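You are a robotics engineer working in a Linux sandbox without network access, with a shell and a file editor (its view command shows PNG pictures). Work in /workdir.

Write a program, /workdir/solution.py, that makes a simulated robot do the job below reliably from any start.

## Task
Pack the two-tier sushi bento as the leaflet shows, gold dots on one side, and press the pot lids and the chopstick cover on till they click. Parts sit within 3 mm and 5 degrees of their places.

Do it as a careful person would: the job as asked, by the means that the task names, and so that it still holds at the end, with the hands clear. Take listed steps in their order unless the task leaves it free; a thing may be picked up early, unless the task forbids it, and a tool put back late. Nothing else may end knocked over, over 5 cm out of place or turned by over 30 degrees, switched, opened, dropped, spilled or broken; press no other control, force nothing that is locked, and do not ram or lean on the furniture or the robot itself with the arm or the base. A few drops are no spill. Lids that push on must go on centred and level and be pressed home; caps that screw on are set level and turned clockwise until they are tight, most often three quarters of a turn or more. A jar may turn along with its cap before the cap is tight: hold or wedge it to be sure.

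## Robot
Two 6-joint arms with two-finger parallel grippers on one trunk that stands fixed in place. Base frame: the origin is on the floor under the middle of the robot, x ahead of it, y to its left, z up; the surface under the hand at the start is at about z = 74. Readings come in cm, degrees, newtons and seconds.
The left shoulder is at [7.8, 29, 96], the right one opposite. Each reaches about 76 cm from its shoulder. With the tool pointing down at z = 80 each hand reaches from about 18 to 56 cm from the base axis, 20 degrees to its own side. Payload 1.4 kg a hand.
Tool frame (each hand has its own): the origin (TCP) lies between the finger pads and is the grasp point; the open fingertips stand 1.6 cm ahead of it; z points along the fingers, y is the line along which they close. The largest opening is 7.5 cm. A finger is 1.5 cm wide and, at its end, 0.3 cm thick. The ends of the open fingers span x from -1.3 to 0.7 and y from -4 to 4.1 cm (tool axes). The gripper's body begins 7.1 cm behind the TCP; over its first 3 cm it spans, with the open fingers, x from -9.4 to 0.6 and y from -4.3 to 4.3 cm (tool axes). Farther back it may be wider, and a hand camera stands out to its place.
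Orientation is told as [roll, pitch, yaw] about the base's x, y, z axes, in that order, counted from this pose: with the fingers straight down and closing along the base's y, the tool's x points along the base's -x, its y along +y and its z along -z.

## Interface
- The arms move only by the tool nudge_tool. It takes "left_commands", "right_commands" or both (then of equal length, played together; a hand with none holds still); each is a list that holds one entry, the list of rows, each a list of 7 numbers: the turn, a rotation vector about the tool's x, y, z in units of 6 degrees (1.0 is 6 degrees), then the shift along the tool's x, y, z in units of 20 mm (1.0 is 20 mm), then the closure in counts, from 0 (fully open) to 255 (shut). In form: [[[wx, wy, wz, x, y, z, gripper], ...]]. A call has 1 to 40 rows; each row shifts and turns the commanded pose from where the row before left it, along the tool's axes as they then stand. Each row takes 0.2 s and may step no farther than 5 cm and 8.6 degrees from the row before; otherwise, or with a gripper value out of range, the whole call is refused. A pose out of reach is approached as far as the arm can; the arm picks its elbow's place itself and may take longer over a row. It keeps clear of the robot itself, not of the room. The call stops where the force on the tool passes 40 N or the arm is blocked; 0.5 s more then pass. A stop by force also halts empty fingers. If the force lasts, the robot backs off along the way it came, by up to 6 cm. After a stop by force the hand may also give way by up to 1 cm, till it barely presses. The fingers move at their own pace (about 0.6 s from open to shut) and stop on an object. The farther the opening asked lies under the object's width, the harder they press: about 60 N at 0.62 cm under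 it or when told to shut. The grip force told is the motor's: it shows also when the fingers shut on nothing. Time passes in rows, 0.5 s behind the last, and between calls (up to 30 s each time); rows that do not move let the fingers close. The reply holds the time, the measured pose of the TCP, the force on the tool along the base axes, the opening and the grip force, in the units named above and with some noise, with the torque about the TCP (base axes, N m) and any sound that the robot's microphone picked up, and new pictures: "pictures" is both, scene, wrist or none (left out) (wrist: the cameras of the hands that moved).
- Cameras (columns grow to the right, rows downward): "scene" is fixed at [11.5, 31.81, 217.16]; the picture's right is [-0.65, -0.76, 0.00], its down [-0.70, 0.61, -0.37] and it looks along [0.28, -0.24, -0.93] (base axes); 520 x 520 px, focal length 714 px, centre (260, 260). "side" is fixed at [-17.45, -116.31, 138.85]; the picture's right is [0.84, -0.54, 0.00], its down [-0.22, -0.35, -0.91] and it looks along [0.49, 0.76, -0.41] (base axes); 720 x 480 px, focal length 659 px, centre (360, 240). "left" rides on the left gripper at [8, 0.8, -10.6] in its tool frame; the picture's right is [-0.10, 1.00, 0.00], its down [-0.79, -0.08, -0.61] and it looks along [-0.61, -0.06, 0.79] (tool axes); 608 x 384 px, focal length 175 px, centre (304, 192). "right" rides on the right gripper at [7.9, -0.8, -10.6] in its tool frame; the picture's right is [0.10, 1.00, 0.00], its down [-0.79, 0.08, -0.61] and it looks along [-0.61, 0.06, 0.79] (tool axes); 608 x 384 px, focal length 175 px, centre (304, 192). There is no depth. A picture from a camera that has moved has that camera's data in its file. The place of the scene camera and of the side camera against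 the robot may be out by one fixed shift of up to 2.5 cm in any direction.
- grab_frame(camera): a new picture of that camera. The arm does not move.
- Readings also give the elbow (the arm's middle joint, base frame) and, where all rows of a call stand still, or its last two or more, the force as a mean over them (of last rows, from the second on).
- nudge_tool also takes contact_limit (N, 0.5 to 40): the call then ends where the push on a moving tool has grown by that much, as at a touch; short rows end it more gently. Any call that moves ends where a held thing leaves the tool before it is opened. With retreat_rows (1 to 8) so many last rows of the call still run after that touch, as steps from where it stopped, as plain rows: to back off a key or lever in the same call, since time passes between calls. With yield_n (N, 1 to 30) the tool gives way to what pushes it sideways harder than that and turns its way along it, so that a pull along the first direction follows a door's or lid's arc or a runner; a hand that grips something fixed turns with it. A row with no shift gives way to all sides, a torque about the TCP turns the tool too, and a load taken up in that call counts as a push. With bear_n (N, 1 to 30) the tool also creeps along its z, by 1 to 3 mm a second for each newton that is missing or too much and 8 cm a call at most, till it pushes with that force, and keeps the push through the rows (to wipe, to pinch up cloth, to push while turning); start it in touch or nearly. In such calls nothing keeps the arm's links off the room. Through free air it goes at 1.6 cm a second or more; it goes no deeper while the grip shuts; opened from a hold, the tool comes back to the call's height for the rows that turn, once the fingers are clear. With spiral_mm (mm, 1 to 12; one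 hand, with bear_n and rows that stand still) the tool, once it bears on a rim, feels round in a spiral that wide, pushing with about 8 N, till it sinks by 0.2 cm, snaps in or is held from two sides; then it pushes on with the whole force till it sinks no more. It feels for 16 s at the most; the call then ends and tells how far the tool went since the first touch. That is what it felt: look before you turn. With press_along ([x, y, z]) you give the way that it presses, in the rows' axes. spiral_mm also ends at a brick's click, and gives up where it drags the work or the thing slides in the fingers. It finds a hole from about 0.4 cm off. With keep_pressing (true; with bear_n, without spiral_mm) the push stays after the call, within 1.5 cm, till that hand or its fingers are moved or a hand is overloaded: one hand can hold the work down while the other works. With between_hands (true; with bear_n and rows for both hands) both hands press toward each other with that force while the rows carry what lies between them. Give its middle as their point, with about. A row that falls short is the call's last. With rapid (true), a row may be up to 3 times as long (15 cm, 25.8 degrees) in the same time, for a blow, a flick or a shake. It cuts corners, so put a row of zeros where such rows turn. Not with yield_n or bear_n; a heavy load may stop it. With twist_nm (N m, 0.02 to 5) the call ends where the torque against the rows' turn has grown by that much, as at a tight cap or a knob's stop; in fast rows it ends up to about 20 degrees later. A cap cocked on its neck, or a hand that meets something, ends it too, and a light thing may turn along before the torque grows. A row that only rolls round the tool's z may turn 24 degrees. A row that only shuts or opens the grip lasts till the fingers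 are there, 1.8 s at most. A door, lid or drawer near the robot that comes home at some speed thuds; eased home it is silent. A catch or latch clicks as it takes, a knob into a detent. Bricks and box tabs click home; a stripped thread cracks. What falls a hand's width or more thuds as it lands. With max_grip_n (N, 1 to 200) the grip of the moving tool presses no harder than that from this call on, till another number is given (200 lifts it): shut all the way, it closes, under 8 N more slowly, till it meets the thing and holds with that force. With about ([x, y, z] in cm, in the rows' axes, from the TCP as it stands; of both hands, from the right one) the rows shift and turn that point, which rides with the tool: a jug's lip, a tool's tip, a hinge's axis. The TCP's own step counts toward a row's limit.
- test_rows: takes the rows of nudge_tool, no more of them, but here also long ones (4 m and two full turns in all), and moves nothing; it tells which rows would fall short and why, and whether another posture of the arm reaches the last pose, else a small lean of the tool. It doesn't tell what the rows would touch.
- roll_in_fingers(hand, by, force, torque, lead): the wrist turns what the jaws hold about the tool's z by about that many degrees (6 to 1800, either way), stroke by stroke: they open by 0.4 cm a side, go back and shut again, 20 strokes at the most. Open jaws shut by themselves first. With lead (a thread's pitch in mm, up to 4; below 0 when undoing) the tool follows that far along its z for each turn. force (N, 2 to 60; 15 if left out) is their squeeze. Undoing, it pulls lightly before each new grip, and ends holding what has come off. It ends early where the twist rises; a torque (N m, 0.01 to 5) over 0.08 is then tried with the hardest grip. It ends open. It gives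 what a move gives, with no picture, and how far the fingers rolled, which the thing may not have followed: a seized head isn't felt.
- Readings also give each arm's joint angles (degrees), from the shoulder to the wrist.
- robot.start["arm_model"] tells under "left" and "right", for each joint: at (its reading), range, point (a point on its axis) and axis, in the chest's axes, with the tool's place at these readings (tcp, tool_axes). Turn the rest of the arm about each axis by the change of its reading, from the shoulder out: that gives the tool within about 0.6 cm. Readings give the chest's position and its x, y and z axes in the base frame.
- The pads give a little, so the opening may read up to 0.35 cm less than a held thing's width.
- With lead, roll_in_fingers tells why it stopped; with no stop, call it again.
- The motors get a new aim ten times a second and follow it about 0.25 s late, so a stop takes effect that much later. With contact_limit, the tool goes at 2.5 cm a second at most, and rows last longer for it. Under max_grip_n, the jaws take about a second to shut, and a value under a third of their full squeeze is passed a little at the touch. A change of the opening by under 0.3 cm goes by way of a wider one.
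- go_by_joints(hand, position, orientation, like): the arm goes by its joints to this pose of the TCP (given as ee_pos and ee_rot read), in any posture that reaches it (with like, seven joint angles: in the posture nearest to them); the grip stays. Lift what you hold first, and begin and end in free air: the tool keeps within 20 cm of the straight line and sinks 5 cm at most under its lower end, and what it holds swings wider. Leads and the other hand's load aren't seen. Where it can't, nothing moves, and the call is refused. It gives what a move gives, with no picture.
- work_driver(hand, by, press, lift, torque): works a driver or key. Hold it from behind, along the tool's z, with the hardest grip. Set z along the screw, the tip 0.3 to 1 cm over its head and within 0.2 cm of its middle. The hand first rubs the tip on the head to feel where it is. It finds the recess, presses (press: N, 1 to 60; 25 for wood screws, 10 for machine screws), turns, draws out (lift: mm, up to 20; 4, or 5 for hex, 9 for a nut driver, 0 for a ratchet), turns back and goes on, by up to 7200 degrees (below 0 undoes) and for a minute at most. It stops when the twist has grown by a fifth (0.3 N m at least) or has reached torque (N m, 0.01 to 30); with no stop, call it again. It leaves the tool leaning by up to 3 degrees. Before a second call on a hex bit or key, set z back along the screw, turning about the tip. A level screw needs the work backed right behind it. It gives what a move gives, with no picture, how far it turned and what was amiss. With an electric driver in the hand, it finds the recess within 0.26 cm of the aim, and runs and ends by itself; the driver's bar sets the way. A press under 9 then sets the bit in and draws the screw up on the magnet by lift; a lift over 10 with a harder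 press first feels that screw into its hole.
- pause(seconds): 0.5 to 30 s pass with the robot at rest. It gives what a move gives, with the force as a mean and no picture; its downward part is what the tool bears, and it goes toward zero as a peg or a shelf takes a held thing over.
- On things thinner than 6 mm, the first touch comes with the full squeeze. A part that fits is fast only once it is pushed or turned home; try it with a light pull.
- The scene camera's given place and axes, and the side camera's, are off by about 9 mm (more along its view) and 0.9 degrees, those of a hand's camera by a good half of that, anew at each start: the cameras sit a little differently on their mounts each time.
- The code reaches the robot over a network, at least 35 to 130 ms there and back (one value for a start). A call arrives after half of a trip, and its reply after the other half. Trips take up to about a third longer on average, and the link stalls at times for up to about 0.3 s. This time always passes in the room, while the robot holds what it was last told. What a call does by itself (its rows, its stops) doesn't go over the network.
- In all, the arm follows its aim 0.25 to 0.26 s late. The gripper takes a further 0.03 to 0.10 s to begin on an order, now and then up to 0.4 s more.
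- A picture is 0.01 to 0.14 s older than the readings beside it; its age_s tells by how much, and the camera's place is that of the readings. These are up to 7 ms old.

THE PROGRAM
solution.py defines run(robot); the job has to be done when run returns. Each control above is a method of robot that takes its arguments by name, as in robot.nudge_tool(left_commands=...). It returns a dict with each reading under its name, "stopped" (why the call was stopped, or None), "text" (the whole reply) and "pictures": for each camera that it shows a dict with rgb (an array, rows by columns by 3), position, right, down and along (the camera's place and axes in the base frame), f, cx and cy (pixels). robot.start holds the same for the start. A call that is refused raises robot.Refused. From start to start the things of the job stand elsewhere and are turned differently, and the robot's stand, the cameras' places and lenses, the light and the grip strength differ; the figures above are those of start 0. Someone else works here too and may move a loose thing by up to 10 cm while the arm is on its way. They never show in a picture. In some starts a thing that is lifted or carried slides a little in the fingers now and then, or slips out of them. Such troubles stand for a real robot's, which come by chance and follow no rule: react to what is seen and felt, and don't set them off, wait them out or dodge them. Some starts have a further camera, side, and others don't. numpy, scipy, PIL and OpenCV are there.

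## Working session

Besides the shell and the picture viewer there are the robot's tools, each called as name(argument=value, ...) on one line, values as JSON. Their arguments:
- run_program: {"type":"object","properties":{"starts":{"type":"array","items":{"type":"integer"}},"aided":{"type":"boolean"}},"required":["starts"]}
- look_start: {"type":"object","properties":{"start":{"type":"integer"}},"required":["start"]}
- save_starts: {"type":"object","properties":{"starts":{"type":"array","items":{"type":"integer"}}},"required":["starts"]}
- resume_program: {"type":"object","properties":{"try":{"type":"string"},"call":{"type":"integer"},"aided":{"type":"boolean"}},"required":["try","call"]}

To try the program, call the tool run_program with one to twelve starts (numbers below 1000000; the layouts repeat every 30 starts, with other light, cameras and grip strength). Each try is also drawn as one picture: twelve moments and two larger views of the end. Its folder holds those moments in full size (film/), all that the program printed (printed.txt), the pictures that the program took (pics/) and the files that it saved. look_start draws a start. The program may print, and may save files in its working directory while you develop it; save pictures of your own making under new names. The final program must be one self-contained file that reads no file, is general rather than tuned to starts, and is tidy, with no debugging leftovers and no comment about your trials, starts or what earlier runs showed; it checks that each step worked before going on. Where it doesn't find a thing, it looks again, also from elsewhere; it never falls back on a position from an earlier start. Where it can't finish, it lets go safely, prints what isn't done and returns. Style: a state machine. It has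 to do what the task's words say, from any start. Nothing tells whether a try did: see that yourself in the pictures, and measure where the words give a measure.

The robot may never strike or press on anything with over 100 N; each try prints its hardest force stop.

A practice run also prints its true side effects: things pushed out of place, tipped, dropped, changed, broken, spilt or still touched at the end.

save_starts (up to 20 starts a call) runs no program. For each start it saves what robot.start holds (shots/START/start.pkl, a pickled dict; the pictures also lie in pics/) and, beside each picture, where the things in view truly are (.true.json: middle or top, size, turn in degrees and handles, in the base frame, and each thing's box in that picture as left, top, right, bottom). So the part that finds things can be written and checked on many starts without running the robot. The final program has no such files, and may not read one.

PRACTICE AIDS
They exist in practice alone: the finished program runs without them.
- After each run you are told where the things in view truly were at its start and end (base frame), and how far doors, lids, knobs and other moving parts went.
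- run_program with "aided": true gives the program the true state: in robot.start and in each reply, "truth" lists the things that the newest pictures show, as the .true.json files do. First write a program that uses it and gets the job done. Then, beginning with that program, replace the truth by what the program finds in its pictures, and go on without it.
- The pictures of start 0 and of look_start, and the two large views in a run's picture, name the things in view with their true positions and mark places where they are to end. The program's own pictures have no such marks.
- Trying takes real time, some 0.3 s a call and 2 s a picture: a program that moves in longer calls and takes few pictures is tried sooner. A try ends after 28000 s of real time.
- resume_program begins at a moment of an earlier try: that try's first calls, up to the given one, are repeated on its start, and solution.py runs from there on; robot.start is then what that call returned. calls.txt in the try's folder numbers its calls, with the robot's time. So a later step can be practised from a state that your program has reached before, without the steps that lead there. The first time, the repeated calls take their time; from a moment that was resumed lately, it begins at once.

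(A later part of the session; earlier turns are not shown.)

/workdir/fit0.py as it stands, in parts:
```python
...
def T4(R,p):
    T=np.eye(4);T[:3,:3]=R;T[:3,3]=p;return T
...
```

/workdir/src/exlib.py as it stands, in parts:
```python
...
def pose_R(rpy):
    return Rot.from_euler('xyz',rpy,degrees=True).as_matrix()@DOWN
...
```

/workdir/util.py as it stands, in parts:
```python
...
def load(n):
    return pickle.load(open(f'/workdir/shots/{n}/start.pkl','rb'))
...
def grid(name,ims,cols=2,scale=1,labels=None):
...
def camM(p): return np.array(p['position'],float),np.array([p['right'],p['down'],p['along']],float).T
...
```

View /workdir/v/g_cover.png

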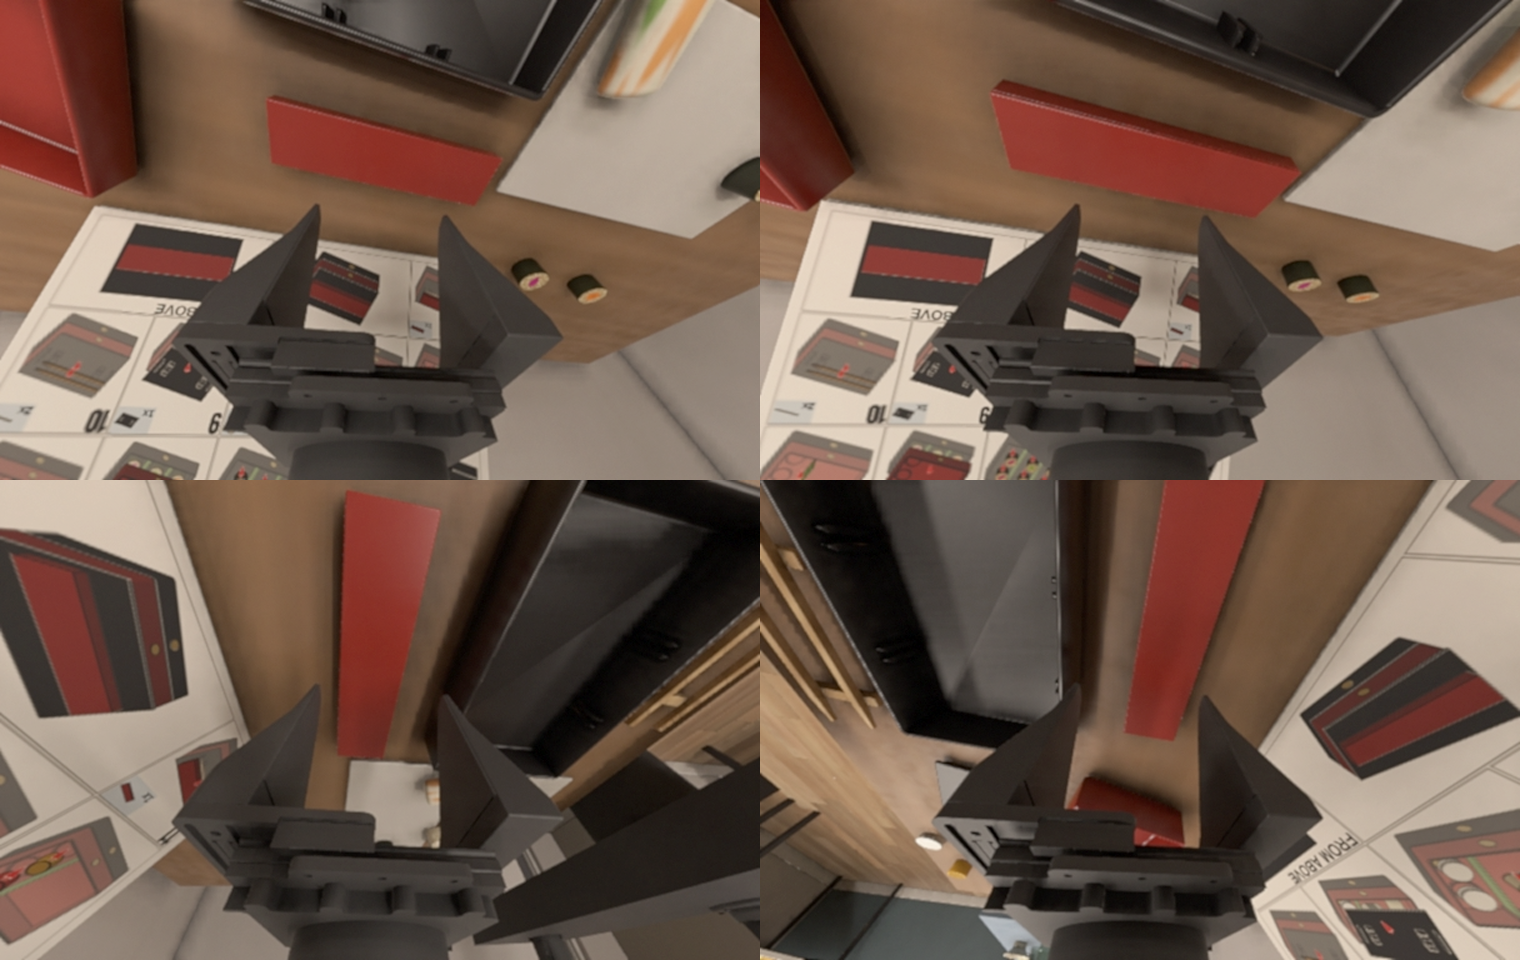

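View /workdir/v/g_pot.png

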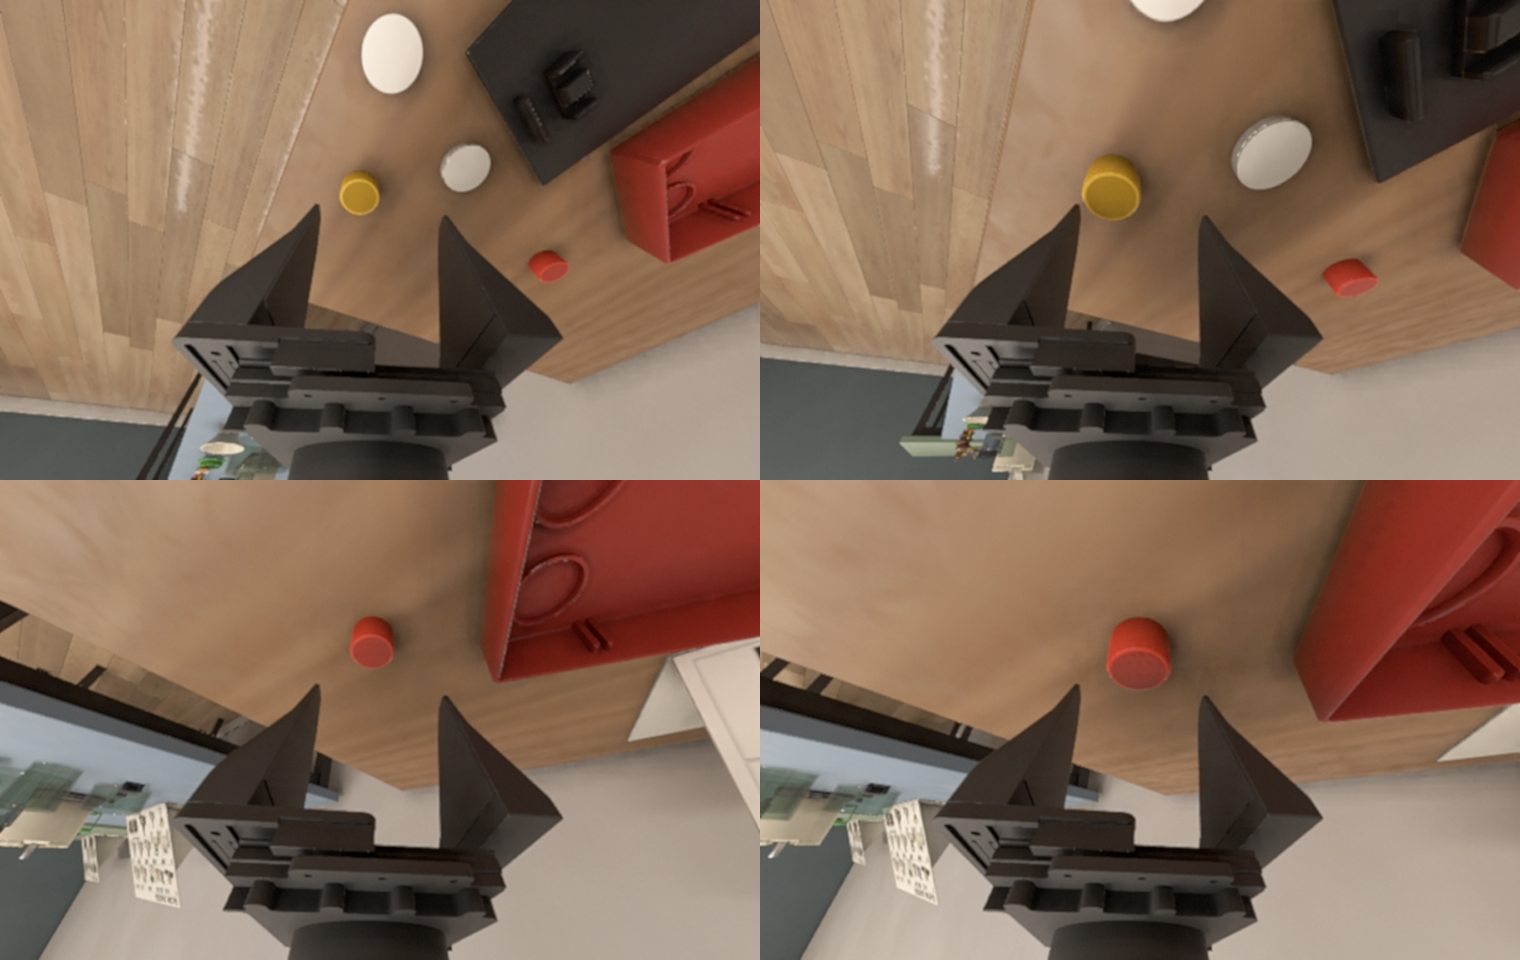

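View /workdir/v/g_lid.png

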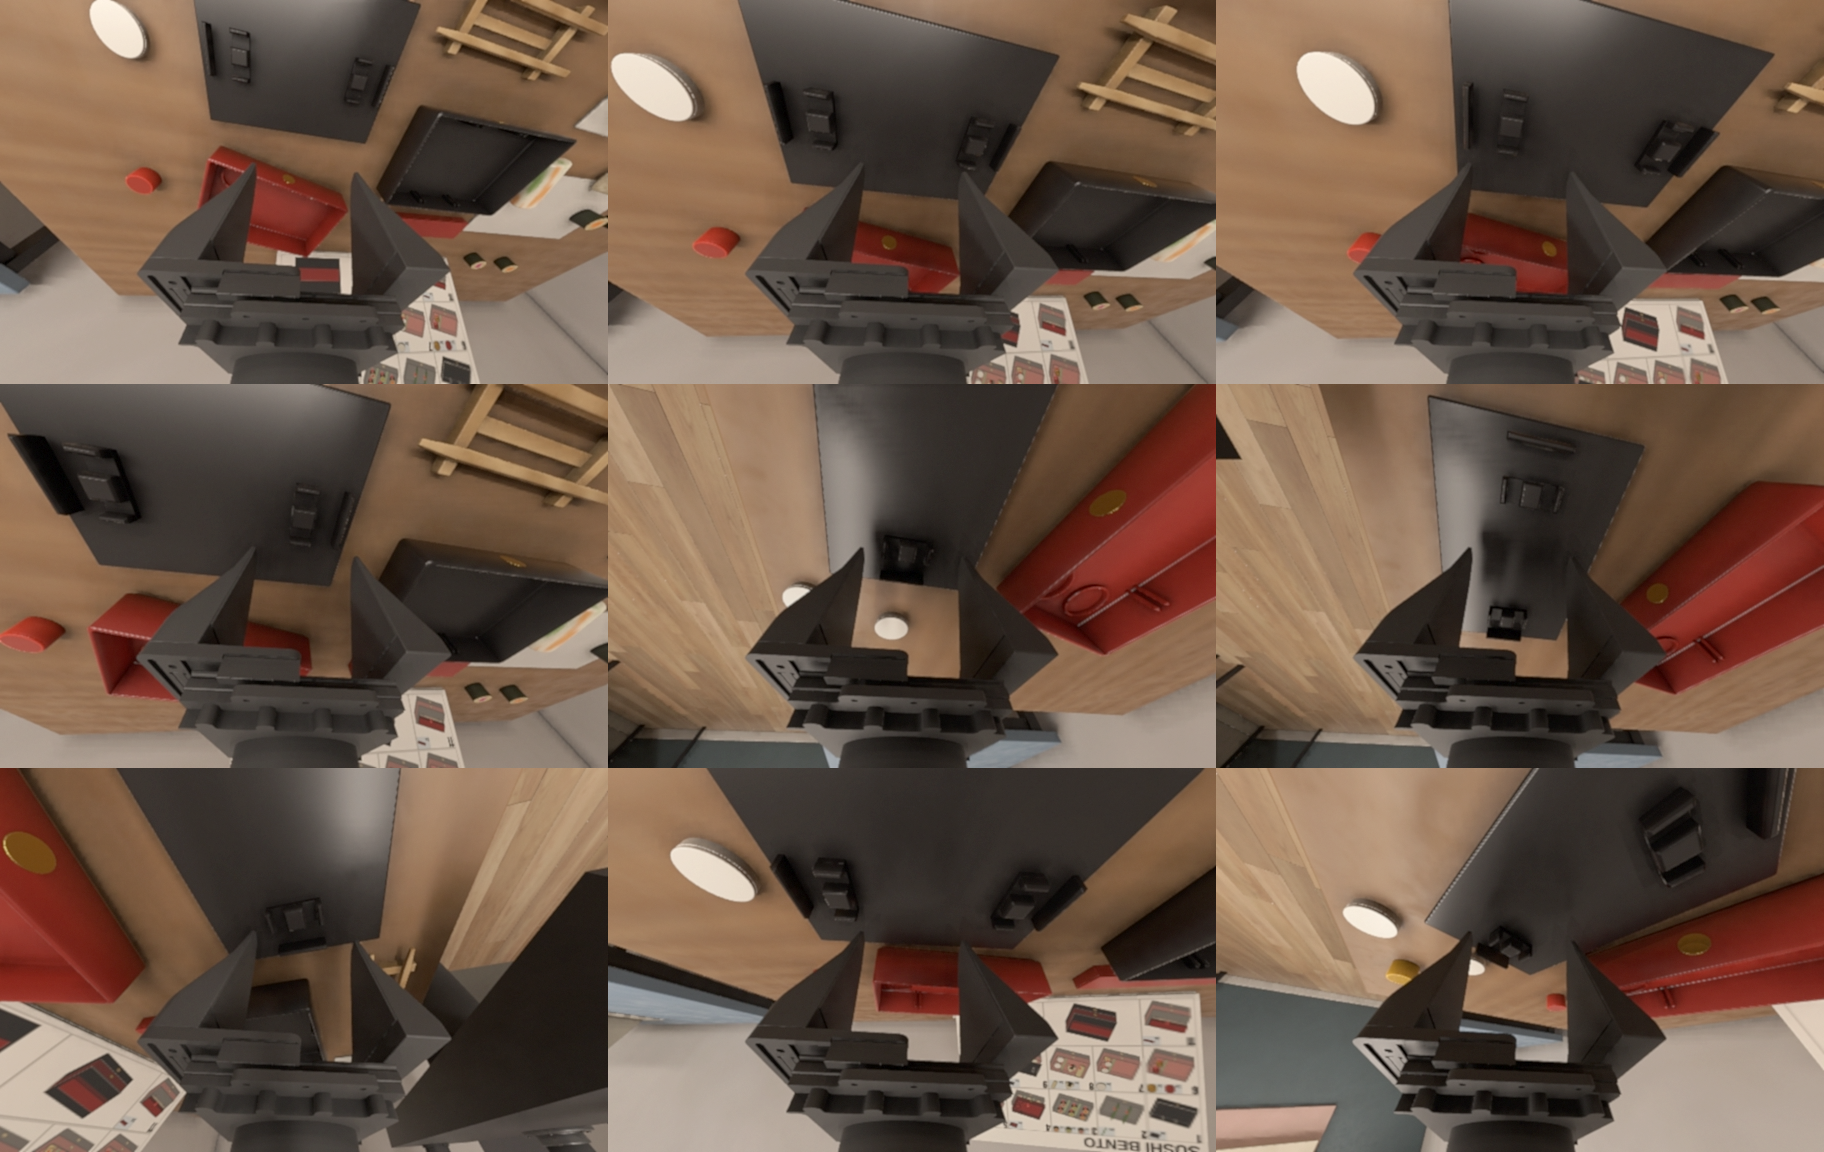

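View /workdir/start0/pics/000_scene.png

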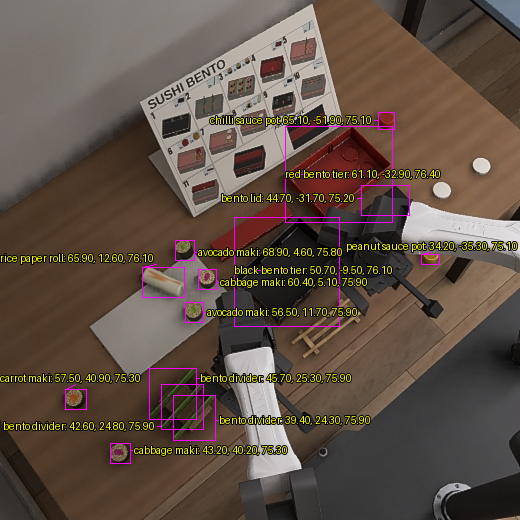

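View /workdir/v/g_grip.png

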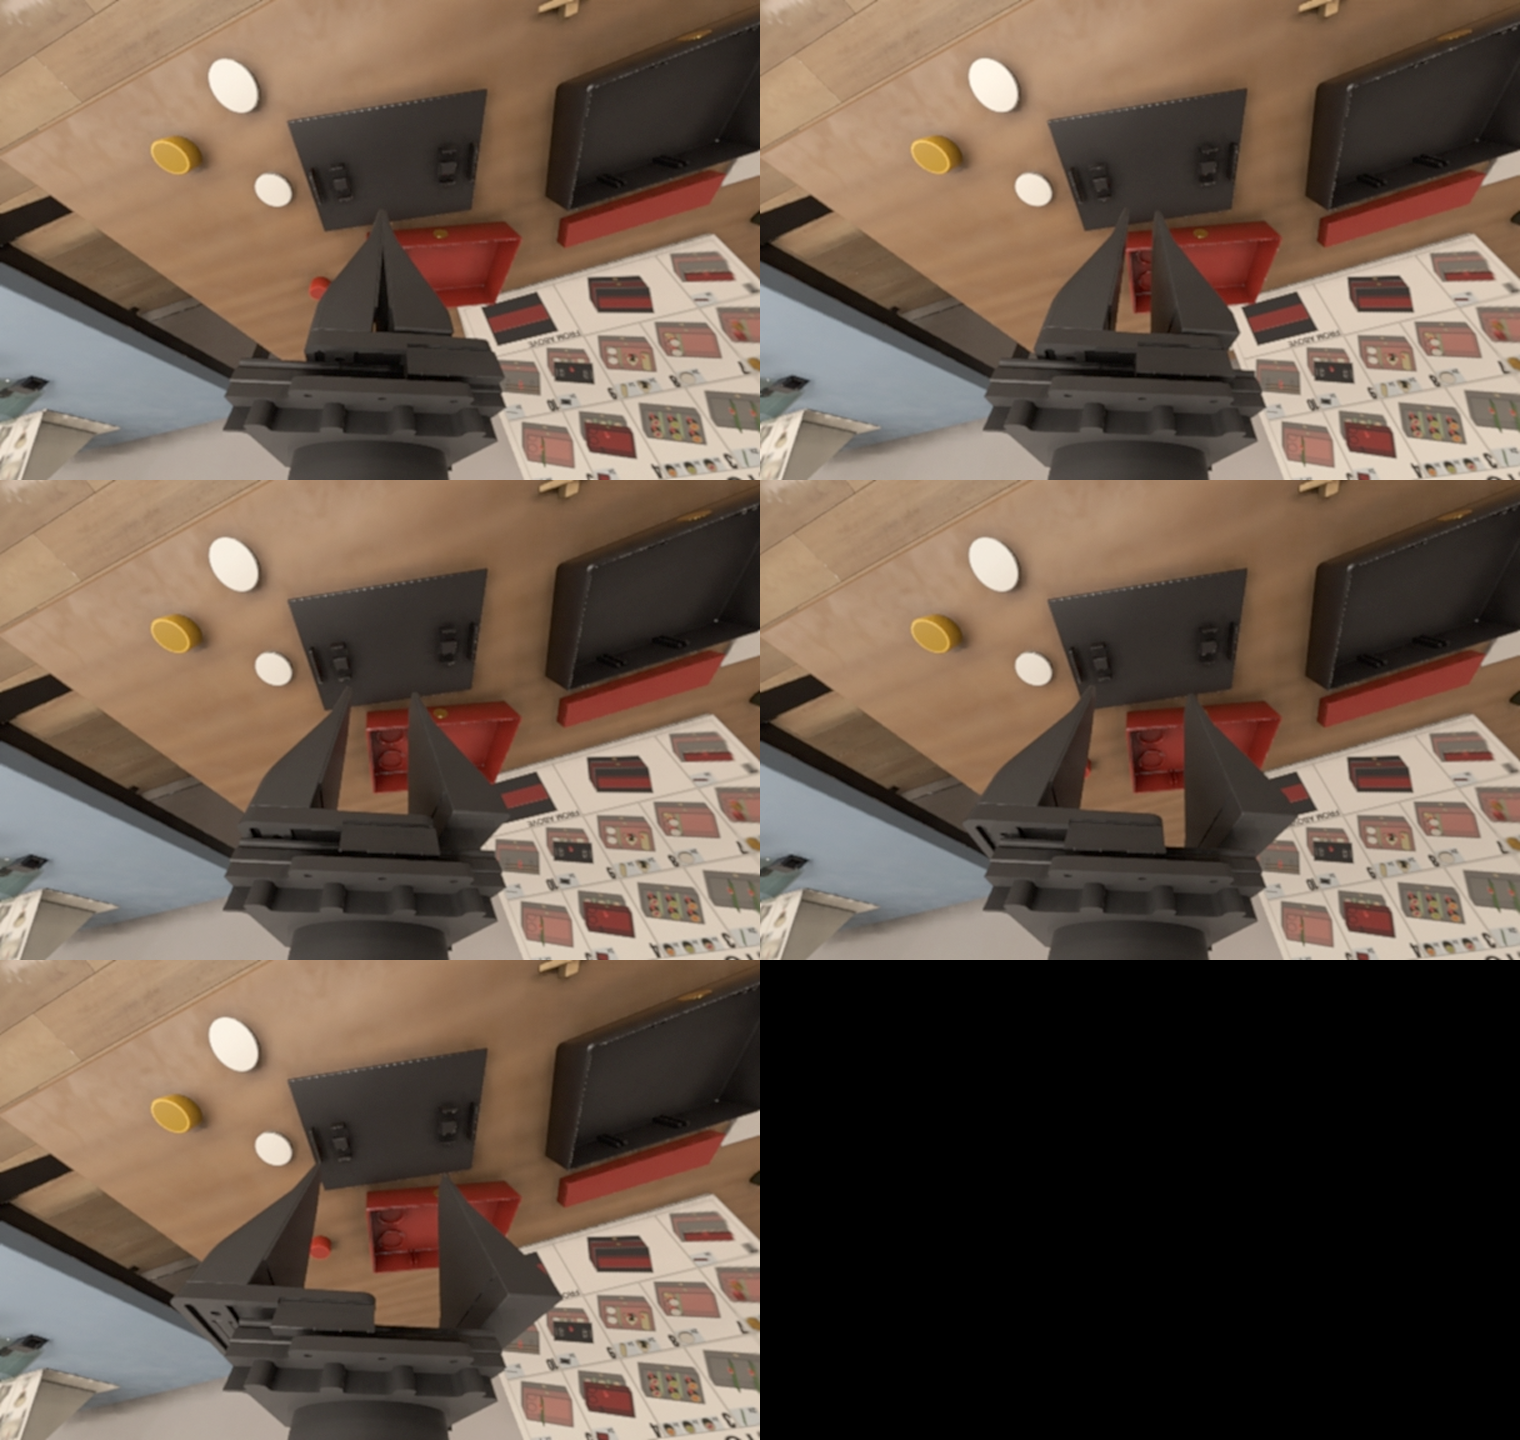

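View /workdir/v/g_chop.png

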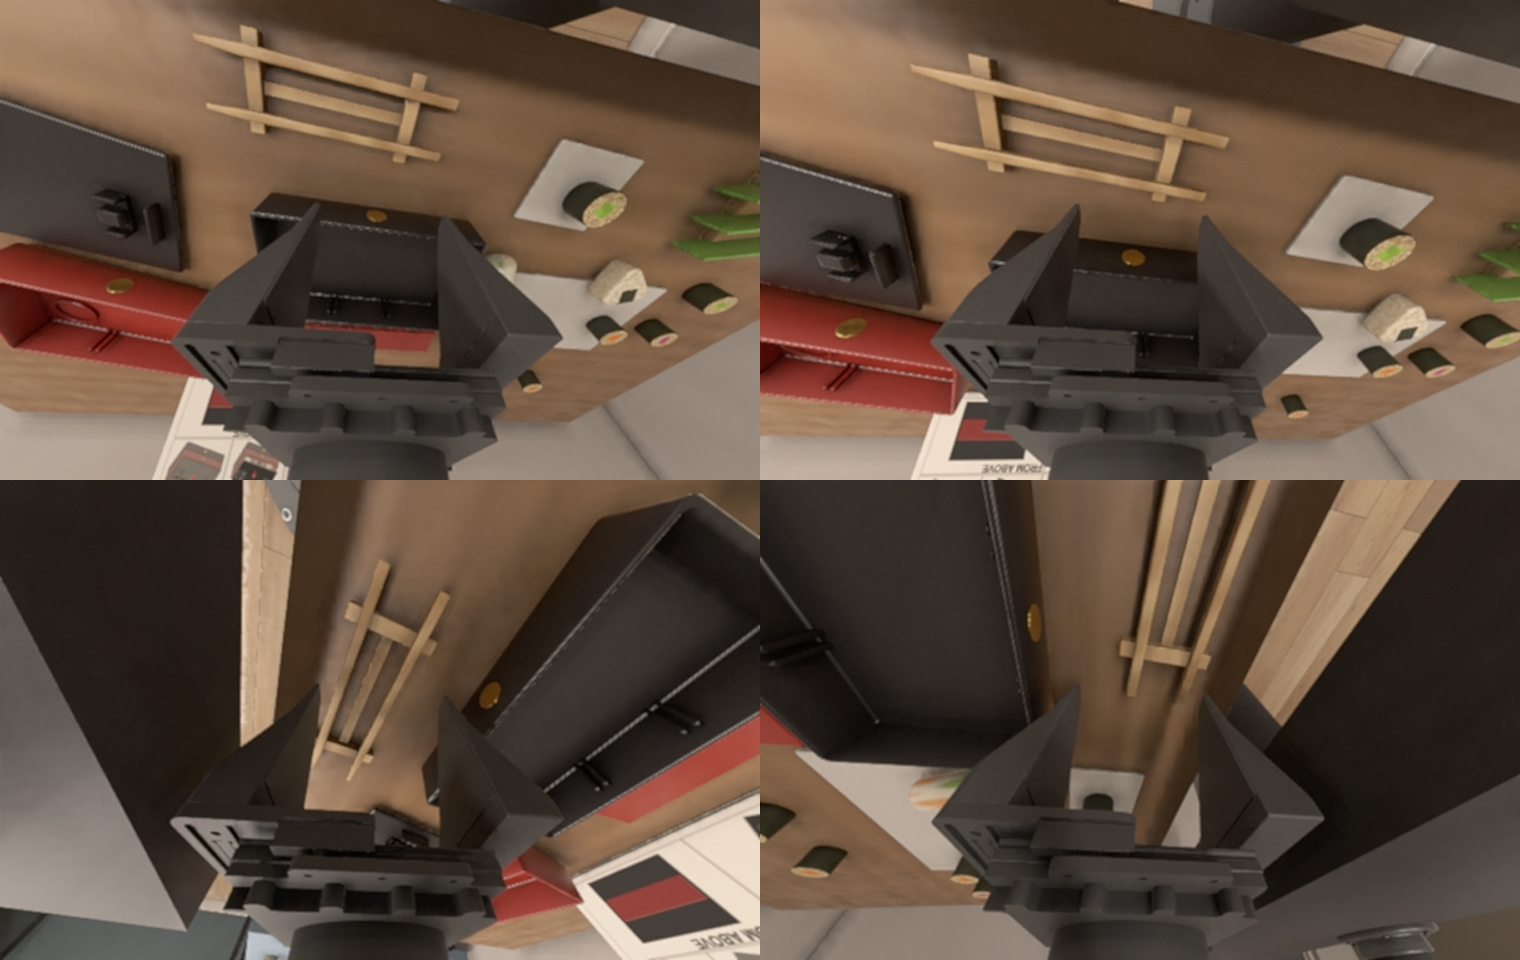

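View /workdir/start0/pics/000_side.png

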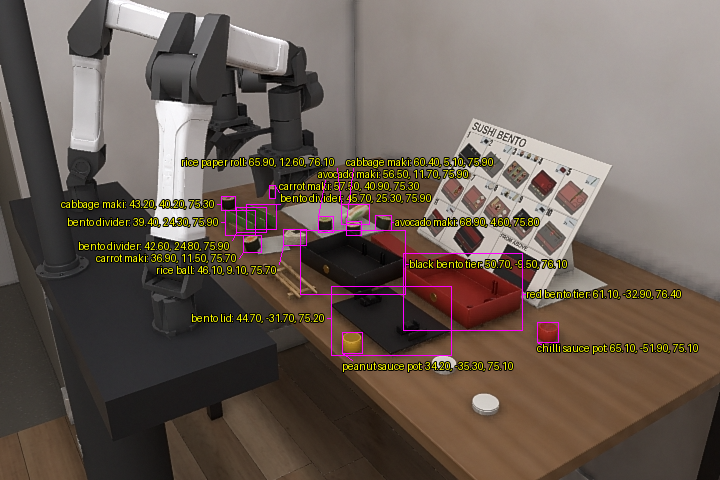

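```bash
cd /workdir && cat > t1.py <<'E'
from util import *
ims=[];im2=[]
for n in range(40):
    s=load(n)['pictures']
    ims.append(cv2.resize(s['left']['rgb'],None,fx=.5,fy=.5,interpolation=cv2.INTER_AREA))
grid('a',ims[:36],6,1,list(range(36)))
print(load(0)['arm_model']['right'])
E
python t1.py
```

```text
{'at': [30.45, 14.56, 0.0, 92.13, 73.09, 89.58, 30.28], 'range': [[-148.0, 173.0], [-88.0, 118.0], [0.0, 0.0], [2.0, 175.0], [-88.0, 88.0], [2.0, 178.0], [-118.0, 118.0]], 'point': [[6.0, -30.0, -4.09], [7.72, -28.98, 0.0], [7.72, -28.98, 0.0], [13.44, -25.62, 25.55], [35.16, -12.86, 24.26], [38.59, -10.84, 16.88], [35.19, -12.81, 13.33]], 'axis': [[0.0, 0.0, 1.0], [-0.5067, 0.8621, 0.0], [0.0, 0.0, 0.0], [-0.5067, 0.8621, 0.0], [-0.5067, 0.8621, 0.0], [-0.8621, -0.5067, -0.0038], [-0.0004, 0.0082, -1.0]], 'slides': [False, False, False, False, False, False, False], 'tcp': [30.78, -12.72, 0.24], 'tool_axes': [[-1.0, -0.0029, 0.0004], [-0.0029, 1.0, 0.0082], [-0.0004, 0.0082, -1.0]]}
```

View /workdir/v/a.png

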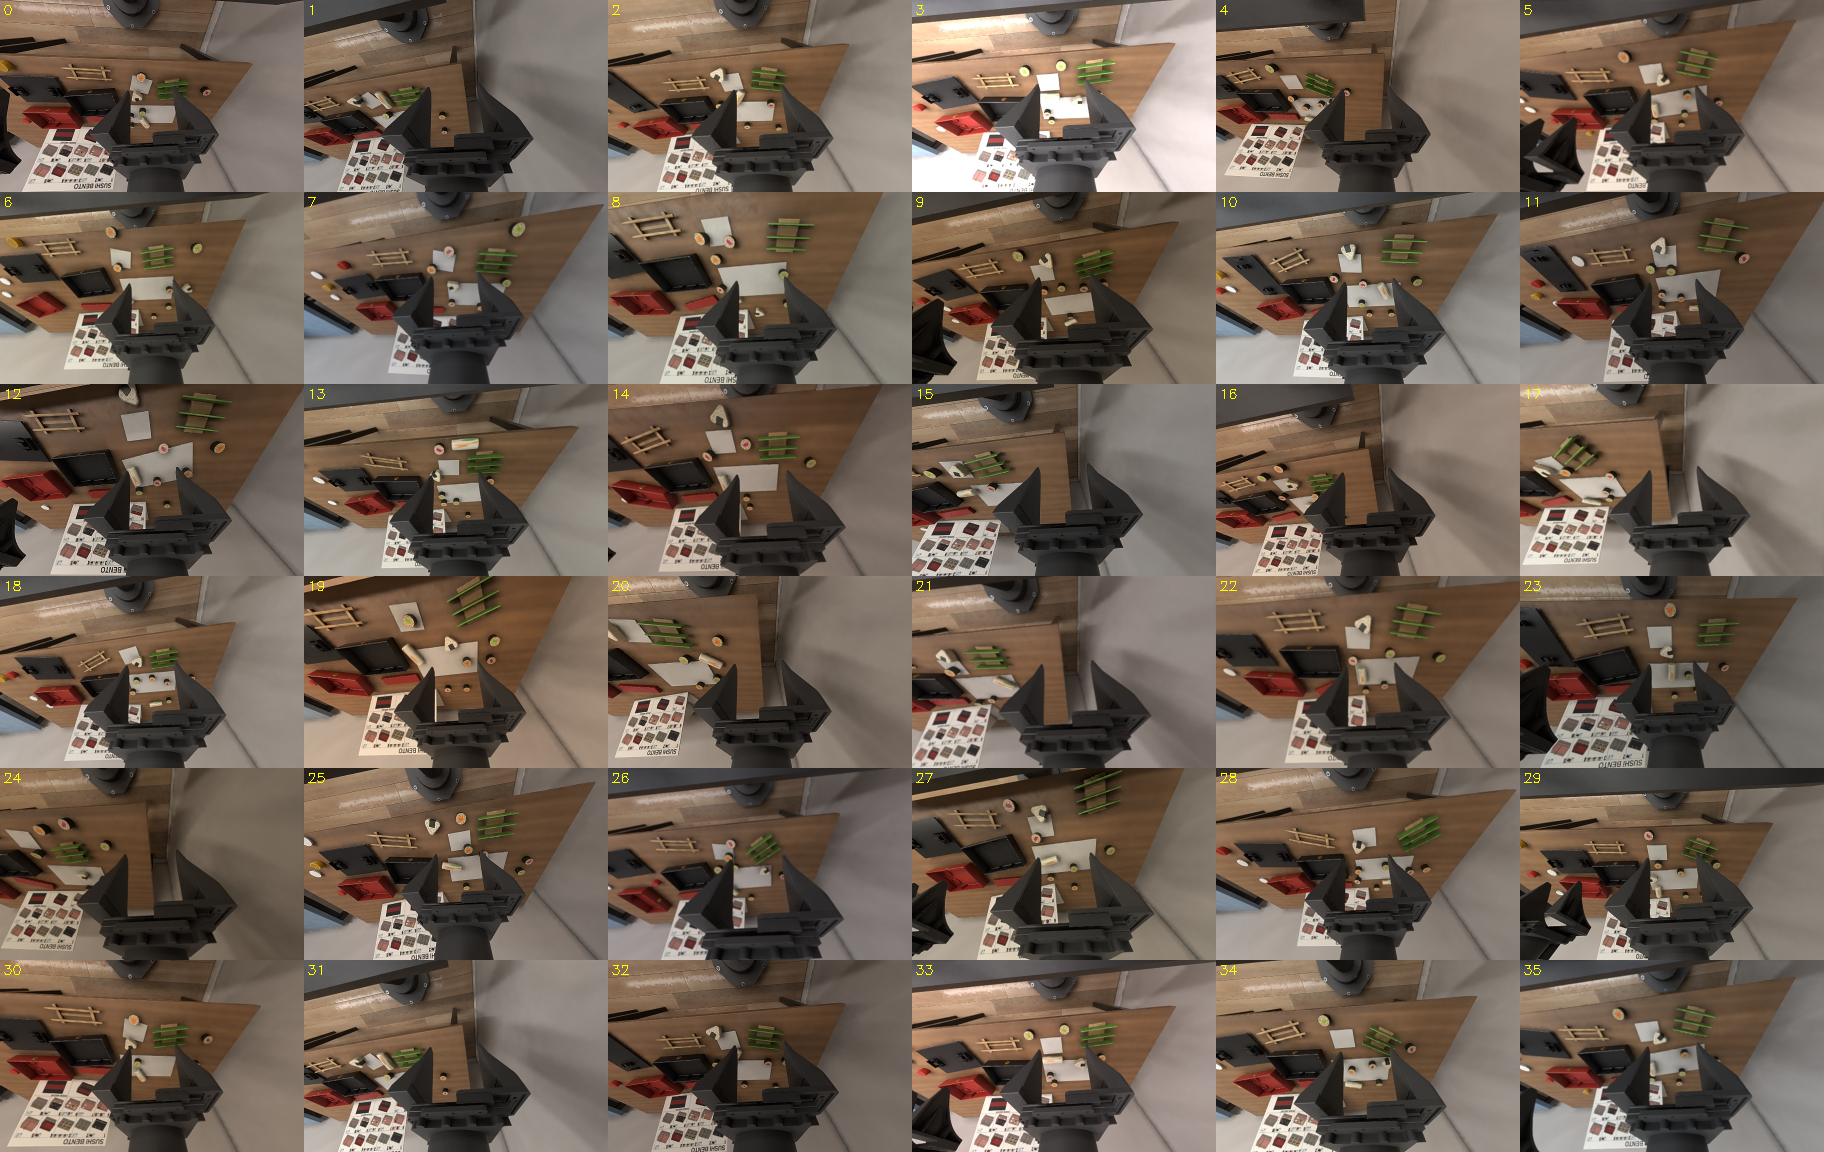

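```bash
cd /workdir && cat > t1.py <<'E'
from fit0 import *
for n in range(40):
    s=load(n); out='%2d'%n
    for h in ('left','right'):
        p=s['pictures'][h]; C,M=camM(p); Tt=T4(pose_R(s[h+'_ee_rot']),s[h+'_ee_pos']); T=np.linalg.inv(Tt)@T4(M,C)
        out+=' | %s f%.0f c%.0f,%.0f t%s a%s'%(p['rgb'].shape[:2],p['f'],p['cx'],p['cy'],np.round(T[:3,3],1),np.round(T[:3,2],2))
    print(out, np.round(s['right_ee_pos']),s['chest position'],s['right_width'])
E
python t1.py
```

```text
 0 | (384, 608) f175 c304,192 t[  7.8   0.7 -10.5] a[-0.61 -0.06  0.79] | (384, 608) f175 c304,192 t[  7.9  -0.7 -10.7] a[-0.61  0.06  0.79] [ 31. -13.  96.] [-0.02, 0.01, 96.0] 7.49
 1 | (384, 608) f175 c304,192 t[  8.1   0.8 -10.5] a[-0.61 -0.06  0.79] | (384, 608) f175 c304,192 t[  8.   -0.8 -10.7] a[-0.61  0.06  0.79] [ 23. -49. 100.] [0.0, 0.01, 96.0] 7.49
 2 | (384, 608) f175 c304,192 t[  7.8   0.8 -10.5] a[-0.61 -0.06  0.79] | (384, 608) f175 c304,192 t[  7.9  -0.8 -10.7] a[-0.61  0.06  0.79] [ 28. -57.  96.] [-0.01, -0.01, 95.99] 7.49
 3 | (384, 608) f175 c304,192 t[  7.8   0.8 -10.5] a[-0.61 -0.06  0.79] | (384, 608) f175 c304,192 t[  7.9  -0.8 -10.7] a[-0.61  0.06  0.79] [ 24. -49.  96.] [-0.01, -0.02, 96.0] 7.51
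 4 | (384, 608) f175 c304,192 t[  7.8   0.8 -10.5] a[-0.61 -0.06  0.79] | (384, 608) f175 c304,192 t[  7.9  -0.8 -10.7] a[-0.61  0.06  0.79] [ 29. -16. 101.] [-0.0, -0.0, 95.97] 7.48
 5 | (384, 608) f175 c304,192 t[  8.    0.7 -10.5] a[-0.61 -0.06  0.79] | (384, 608) f175 c304,192 t[  8.   -0.8 -10.7] a[-0.61  0.06  0.79] [ 32. -23.  96.] [-0.02, -0.0, 95.99] 7.48
 6 | (384, 608) f175 c304,192 t[  7.7   0.7 -10.2] a[-0.61 -0.06  0.79] | (384, 608) f175 c304,192 t[  7.9  -0.8 -10.7] a[-0.61  0.06  0.79] [ 27. -45.  96.] [-0.01, -0.01, 96.0] 7.53
 7 | (384, 608) f175 c304,192 t[  8.1   0.8 -10.4] a[-0.61 -0.06  0.79] | (384, 608) f175 c304,192 t[  8.   -0.8 -10.7] a[-0.61  0.06  0.79] [ 26. -46. 101.] [-0.0, 0.0, 96.01] 7.49
 8 | (384, 608) f175 c304,192 t[  8.    0.9 -10.5] a[-0.61 -0.06  0.79] | (384, 608) f175 c304,192 t[  8.   -0.8 -10.7] a[-0.61  0.06  0.79] [ 28. -44.  96.] [0.01, -0.02, 96.0] 7.51
 9 | (384, 608) f175 c304,192 t[  7.9   0.7 -10.5] a[-0.61 -0.06  0.79] | (384, 608) f175 c304,192 t[  7.9  -0.8 -10.7] a[-0.61  0.06  0.79] [ 29. -27.  96.] [-0.0, -0.01, 96.01] 7.5
10 | (384, 608) f175 c304,192 t[  7.8   0.7 -10.5] a[-0.61 -0.06  0.79] | (384, 608) f175 c304,192 t[  8.   -0.8 -10.7] a[-0.61  0.06  0.79] [ 22. -51. 103.] [0.01, 0.02, 96.01] 7.49
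11 | (384, 608) f175 c304,192 t[  8.    0.7 -10.5] a[-0.61 -0.06  0.79] | (384, 608) f175 c304,192 t[  7.9  -0.8 -10.7] a[-0.61  0.06  0.79] [ 29. -16. 103.] [0.01, -0.01, 96.01] 7.5
12 | (384, 608) f175 c304,192 t[  7.9   0.9 -10.5] a[-0.61 -0.06  0.79] | (384, 608) f175 c304,192 t[  7.9  -0.8 -10.7] a[-0.61  0.06  0.79] [ 35. -24.  96.] [-0.01, 0.01, 96.01] 7.51
13 | (384, 608) f175 c304,192 t[  8.    0.8 -10.5] a[-0.61 -0.06  0.79] | (384, 608) f175 c304,192 t[  8.   -0.8 -10.7] a[-0.61  0.06  0.79] [ 20. -53.  96.] [-0.0, 0.02, 96.0] 7.52
14 | (384, 608) f175 c304,192 t[  8.    0.8 -10.5] a[-0.61 -0.06  0.79] | (384, 608) f175 c304,192 t[  8.   -0.8 -10.7] a[-0.61  0.06  0.79] [ 35. -27.  96.] [-0.0, -0.02, 95.98] 7.51
15 | (384, 608) f175 c304,192 t[  7.9   0.9 -10.5] a[-0.61 -0.06  0.79] | (384, 608) f175 c304,192 t[  8.1  -0.8 -10.6] a[-0.61  0.06  0.79] [ 28. -18. 102.] [0.0, 0.02, 95.99] 7.47
16 | (384, 608) f175 c304,192 t[  7.9   0.7 -10.5] a[-0.61 -0.06  0.79] | (384, 608) f175 c304,192 t[  8.   -0.8 -10.7] a[-0.61  0.06  0.79] [ 28. -18. 102.] [-0.01, 0.01, 96.01] 7.5
17 | (384, 608) f175 c304,192 t[  7.8   0.8 -10.5] a[-0.61 -0.06  0.79] | (384, 608) f175 c304,192 t[  8.   -0.8 -10.7] a[-0.61  0.06  0.79] [ 20. -52. 101.] [0.02, -0.01, 96.01] 7.51
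18 | (384, 608) f175 c304,192 t[  8.    0.8 -10.5] a[-0.61 -0.06  0.79] | (384, 608) f175 c304,192 t[  8.   -0.8 -10.7] a[-0.61  0.06  0.79] [ 26. -47. 102.] [-0.01, 0.01, 96.0] 7.5
19 | (384, 608) f175 c304,192 t[  7.9   0.8 -10.5] a[-0.61 -0.06  0.79] | (384, 608) f175 c304,192 t[  8.   -0.8 -10.7] a[-0.61  0.06  0.79] [ 22. -50. 101.] [0.01, 0.0, 96.0] 7.48
20 | (384, 608) f175 c304,192 t[  7.8   0.8 -10.4] a[-0.61 -0.06  0.79] | (384, 608) f175 c304,192 t[  8.   -0.8 -10.7] a[-0.61  0.06  0.79] [ 33. -26.  96.] [0.01, 0.01, 96.0] 7.48
21 | (384, 608) f175 c304,192 t[  7.9   0.8 -10.5] a[-0.61 -0.06  0.79] | (384, 608) f175 c304,192 t[  8.   -0.8 -10.7] a[-0.61  0.06  0.79] [ 35. -29.  96.] [0.02, -0.01, 95.99] 7.49
22 | (384, 608) f175 c304,192 t[  7.9   0.9 -10.5] a[-0.61 -0.06  0.79] | (384, 608) f175 c304,192 t[  8.   -0.8 -10.7] a[-0.61  0.06  0.79] [ 27. -45. 101.] [-0.01, -0.02, 95.99] 7.53
23 | (384, 608) f175 c304,192 t[  7.9   0.7 -10.5] a[-0.61 -0.06  0.79] | (384, 608) f175 c304,192 t[  8.   -0.8 -10.7] a[-0.61  0.06  0.79] [ 31. -12.  96.] [0.0, -0.0, 95.98] 7.51
24 | (384, 608) f175 c304,192 t[  8.    0.7 -10.5] a[-0.61 -0.06  0.79] | (384, 608) f175 c304,192 t[  7.9  -0.8 -10.7] a[-0.61  0.06  0.79] [ 30. -26. 100.] [0.0, 0.0, 96.0] 7.53
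25 | (384, 608) f175 c304,192 t[  8.1   0.7 -10.5] a[-0.61 -0.06  0.79] | (384, 608) f175 c304,192 t[  7.9  -0.8 -10.7] a[-0.61  0.06  0.79] [ 30. -15. 102.] [0.01, -0.0, 95.99] 7.52
26 | (384, 608) f175 c304,192 t[  8.    0.9 -10.5] a[-0.61 -0.06  0.79] | (384, 608) f175 c304,192 t[  8.   -0.8 -10.7] a[-0.61  0.06  0.79] [ 29. -35. 101.] [0.01, 0.01, 96.01] 7.5
27 | (384, 608) f175 c304,192 t[  8.    0.9 -10.5] a[-0.61 -0.06  0.79] | (384, 608) f175 c304,192 t[  7.9  -0.8 -10.7] a[-0.61  0.06  0.79] [ 35. -18.  96.] [0.01, -0.01, 95.99] 7.52
28 | (384, 608) f175 c304,192 t[  8.    0.7 -10.5] a[-0.61 -0.06  0.79] | (384, 608) f175 c304,192 t[  7.9  -0.8 -10.7] a[-0.61  0.06  0.79] [ 27. -45.  96.] [-0.01, 0.01, 95.99] 7.49
29 | (384, 608) f175 c304,192 t[  7.9   0.8 -10.5] a[-0.61 -0.06  0.79] | (384, 608) f175 c304,192 t[  8.   -0.8 -10.7] a[-0.61  0.06  0.79] [ 34. -20.  96.] [0.0, -0.01, 95.98] 7.49
30 | (384, 608) f175 c304,192 t[  8.1   0.7 -10.5] a[-0.61 -0.06  0.79] | (384, 608) f175 c304,192 t[  7.9  -0.8 -10.7] a[-0.61  0.06  0.79] [ 27. -46. 100.] [0.0, 0.0, 95.98] 7.49
31 | (384, 608) f175 c304,192 t[  7.9   0.9 -10.5] a[-0.61 -0.06  0.79] | (384, 608) f175 c304,192 t[  8.   -0.8 -10.7] a[-0.61  0.06  0.79] [ 31. -24. 102.] [0.0, 0.01, 95.98] 7.49
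32 | (384, 608) f175 c304,192 t[  7.9   0.8 -10.5] a[-0.61 -0.06  0.79] | (384, 608) f175 c304,192 t[  8.   -0.8 -10.7] a[-0.61  0.06  0.79] [ 33. -22. 100.] [-0.01, 0.02, 95.99] 7.5
33 | (384, 608) f175 c304,192 t[  8.1   0.9 -10.5] a[-0.61 -0.06  0.79] | (384, 608) f175 c304,192 t[  8.   -0.8 -10.7] a[-0.61  0.06  0.79] [ 34. -25.  96.] [-0.0, 0.01, 96.0] 7.49
34 | (384, 608) f175 c304,192 t[  8.    0.9 -10.5] a[-0.61 -0.06  0.79] | (384, 608) f175 c304,192 t[  8.   -0.8 -10.7] a[-0.61  0.06  0.79] [ 29. -17.  99.] [-0.01, -0.02, 96.0] 7.5
35 | (384, 608) f175 c304,192 t[  8.    0.7 -10.5] a[-0.61 -0.06  0.79] | (384, 608) f175 c304,192 t[  8.   -0.8 -10.7] a[-0.61  0.06  0.79] [ 31. -25. 100.] [0.0, -0.01, 96.01] 7.5
36 | (384, 608) f175 c304,192 t[  8.    0.9 -10.5] a[-0.61 -0.06  0.79] | (384, 608) f175 c304,192 t[  7.9  -0.8 -10.7] a[-0.61  0.06  0.79] [ 27. -45.  96.] [-0.0, 0.01, 96.0] 7.53
37 | (384, 608) f175 c304,192 t[  7.9   0.9 -10.5] a[-0.61 -0.06  0.79] | (384, 608) f175 c304,192 t[  7.9  -0.8 -10.7] a[-0.61  0.06  0.79] [ 26. -46. 100.] [0.02, 0.01, 95.99] 7.52
38 | (384, 608) f175 c304,192 t[  8.    0.9 -10.5] a[-0.61 -0.06  0.79] | (384, 608) f175 c304,192 t[  8.   -0.8 -10.7] a[-0.61  0.06  0.79] [ 28. -44. 102.] [0.01, 0.0, 95.99] 7.49
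39 | (384, 608) f175 c304,192 t[  8.    0.7 -10.5] a[-0.61 -0.06  0.79] | (384, 608) f175 c304,192 t[  7.9  -0.8 -10.7] a[-0.61  0.06  0.79] [ 32. -26.  96.] [-0.0, 0.01, 96.01] 7.53
```

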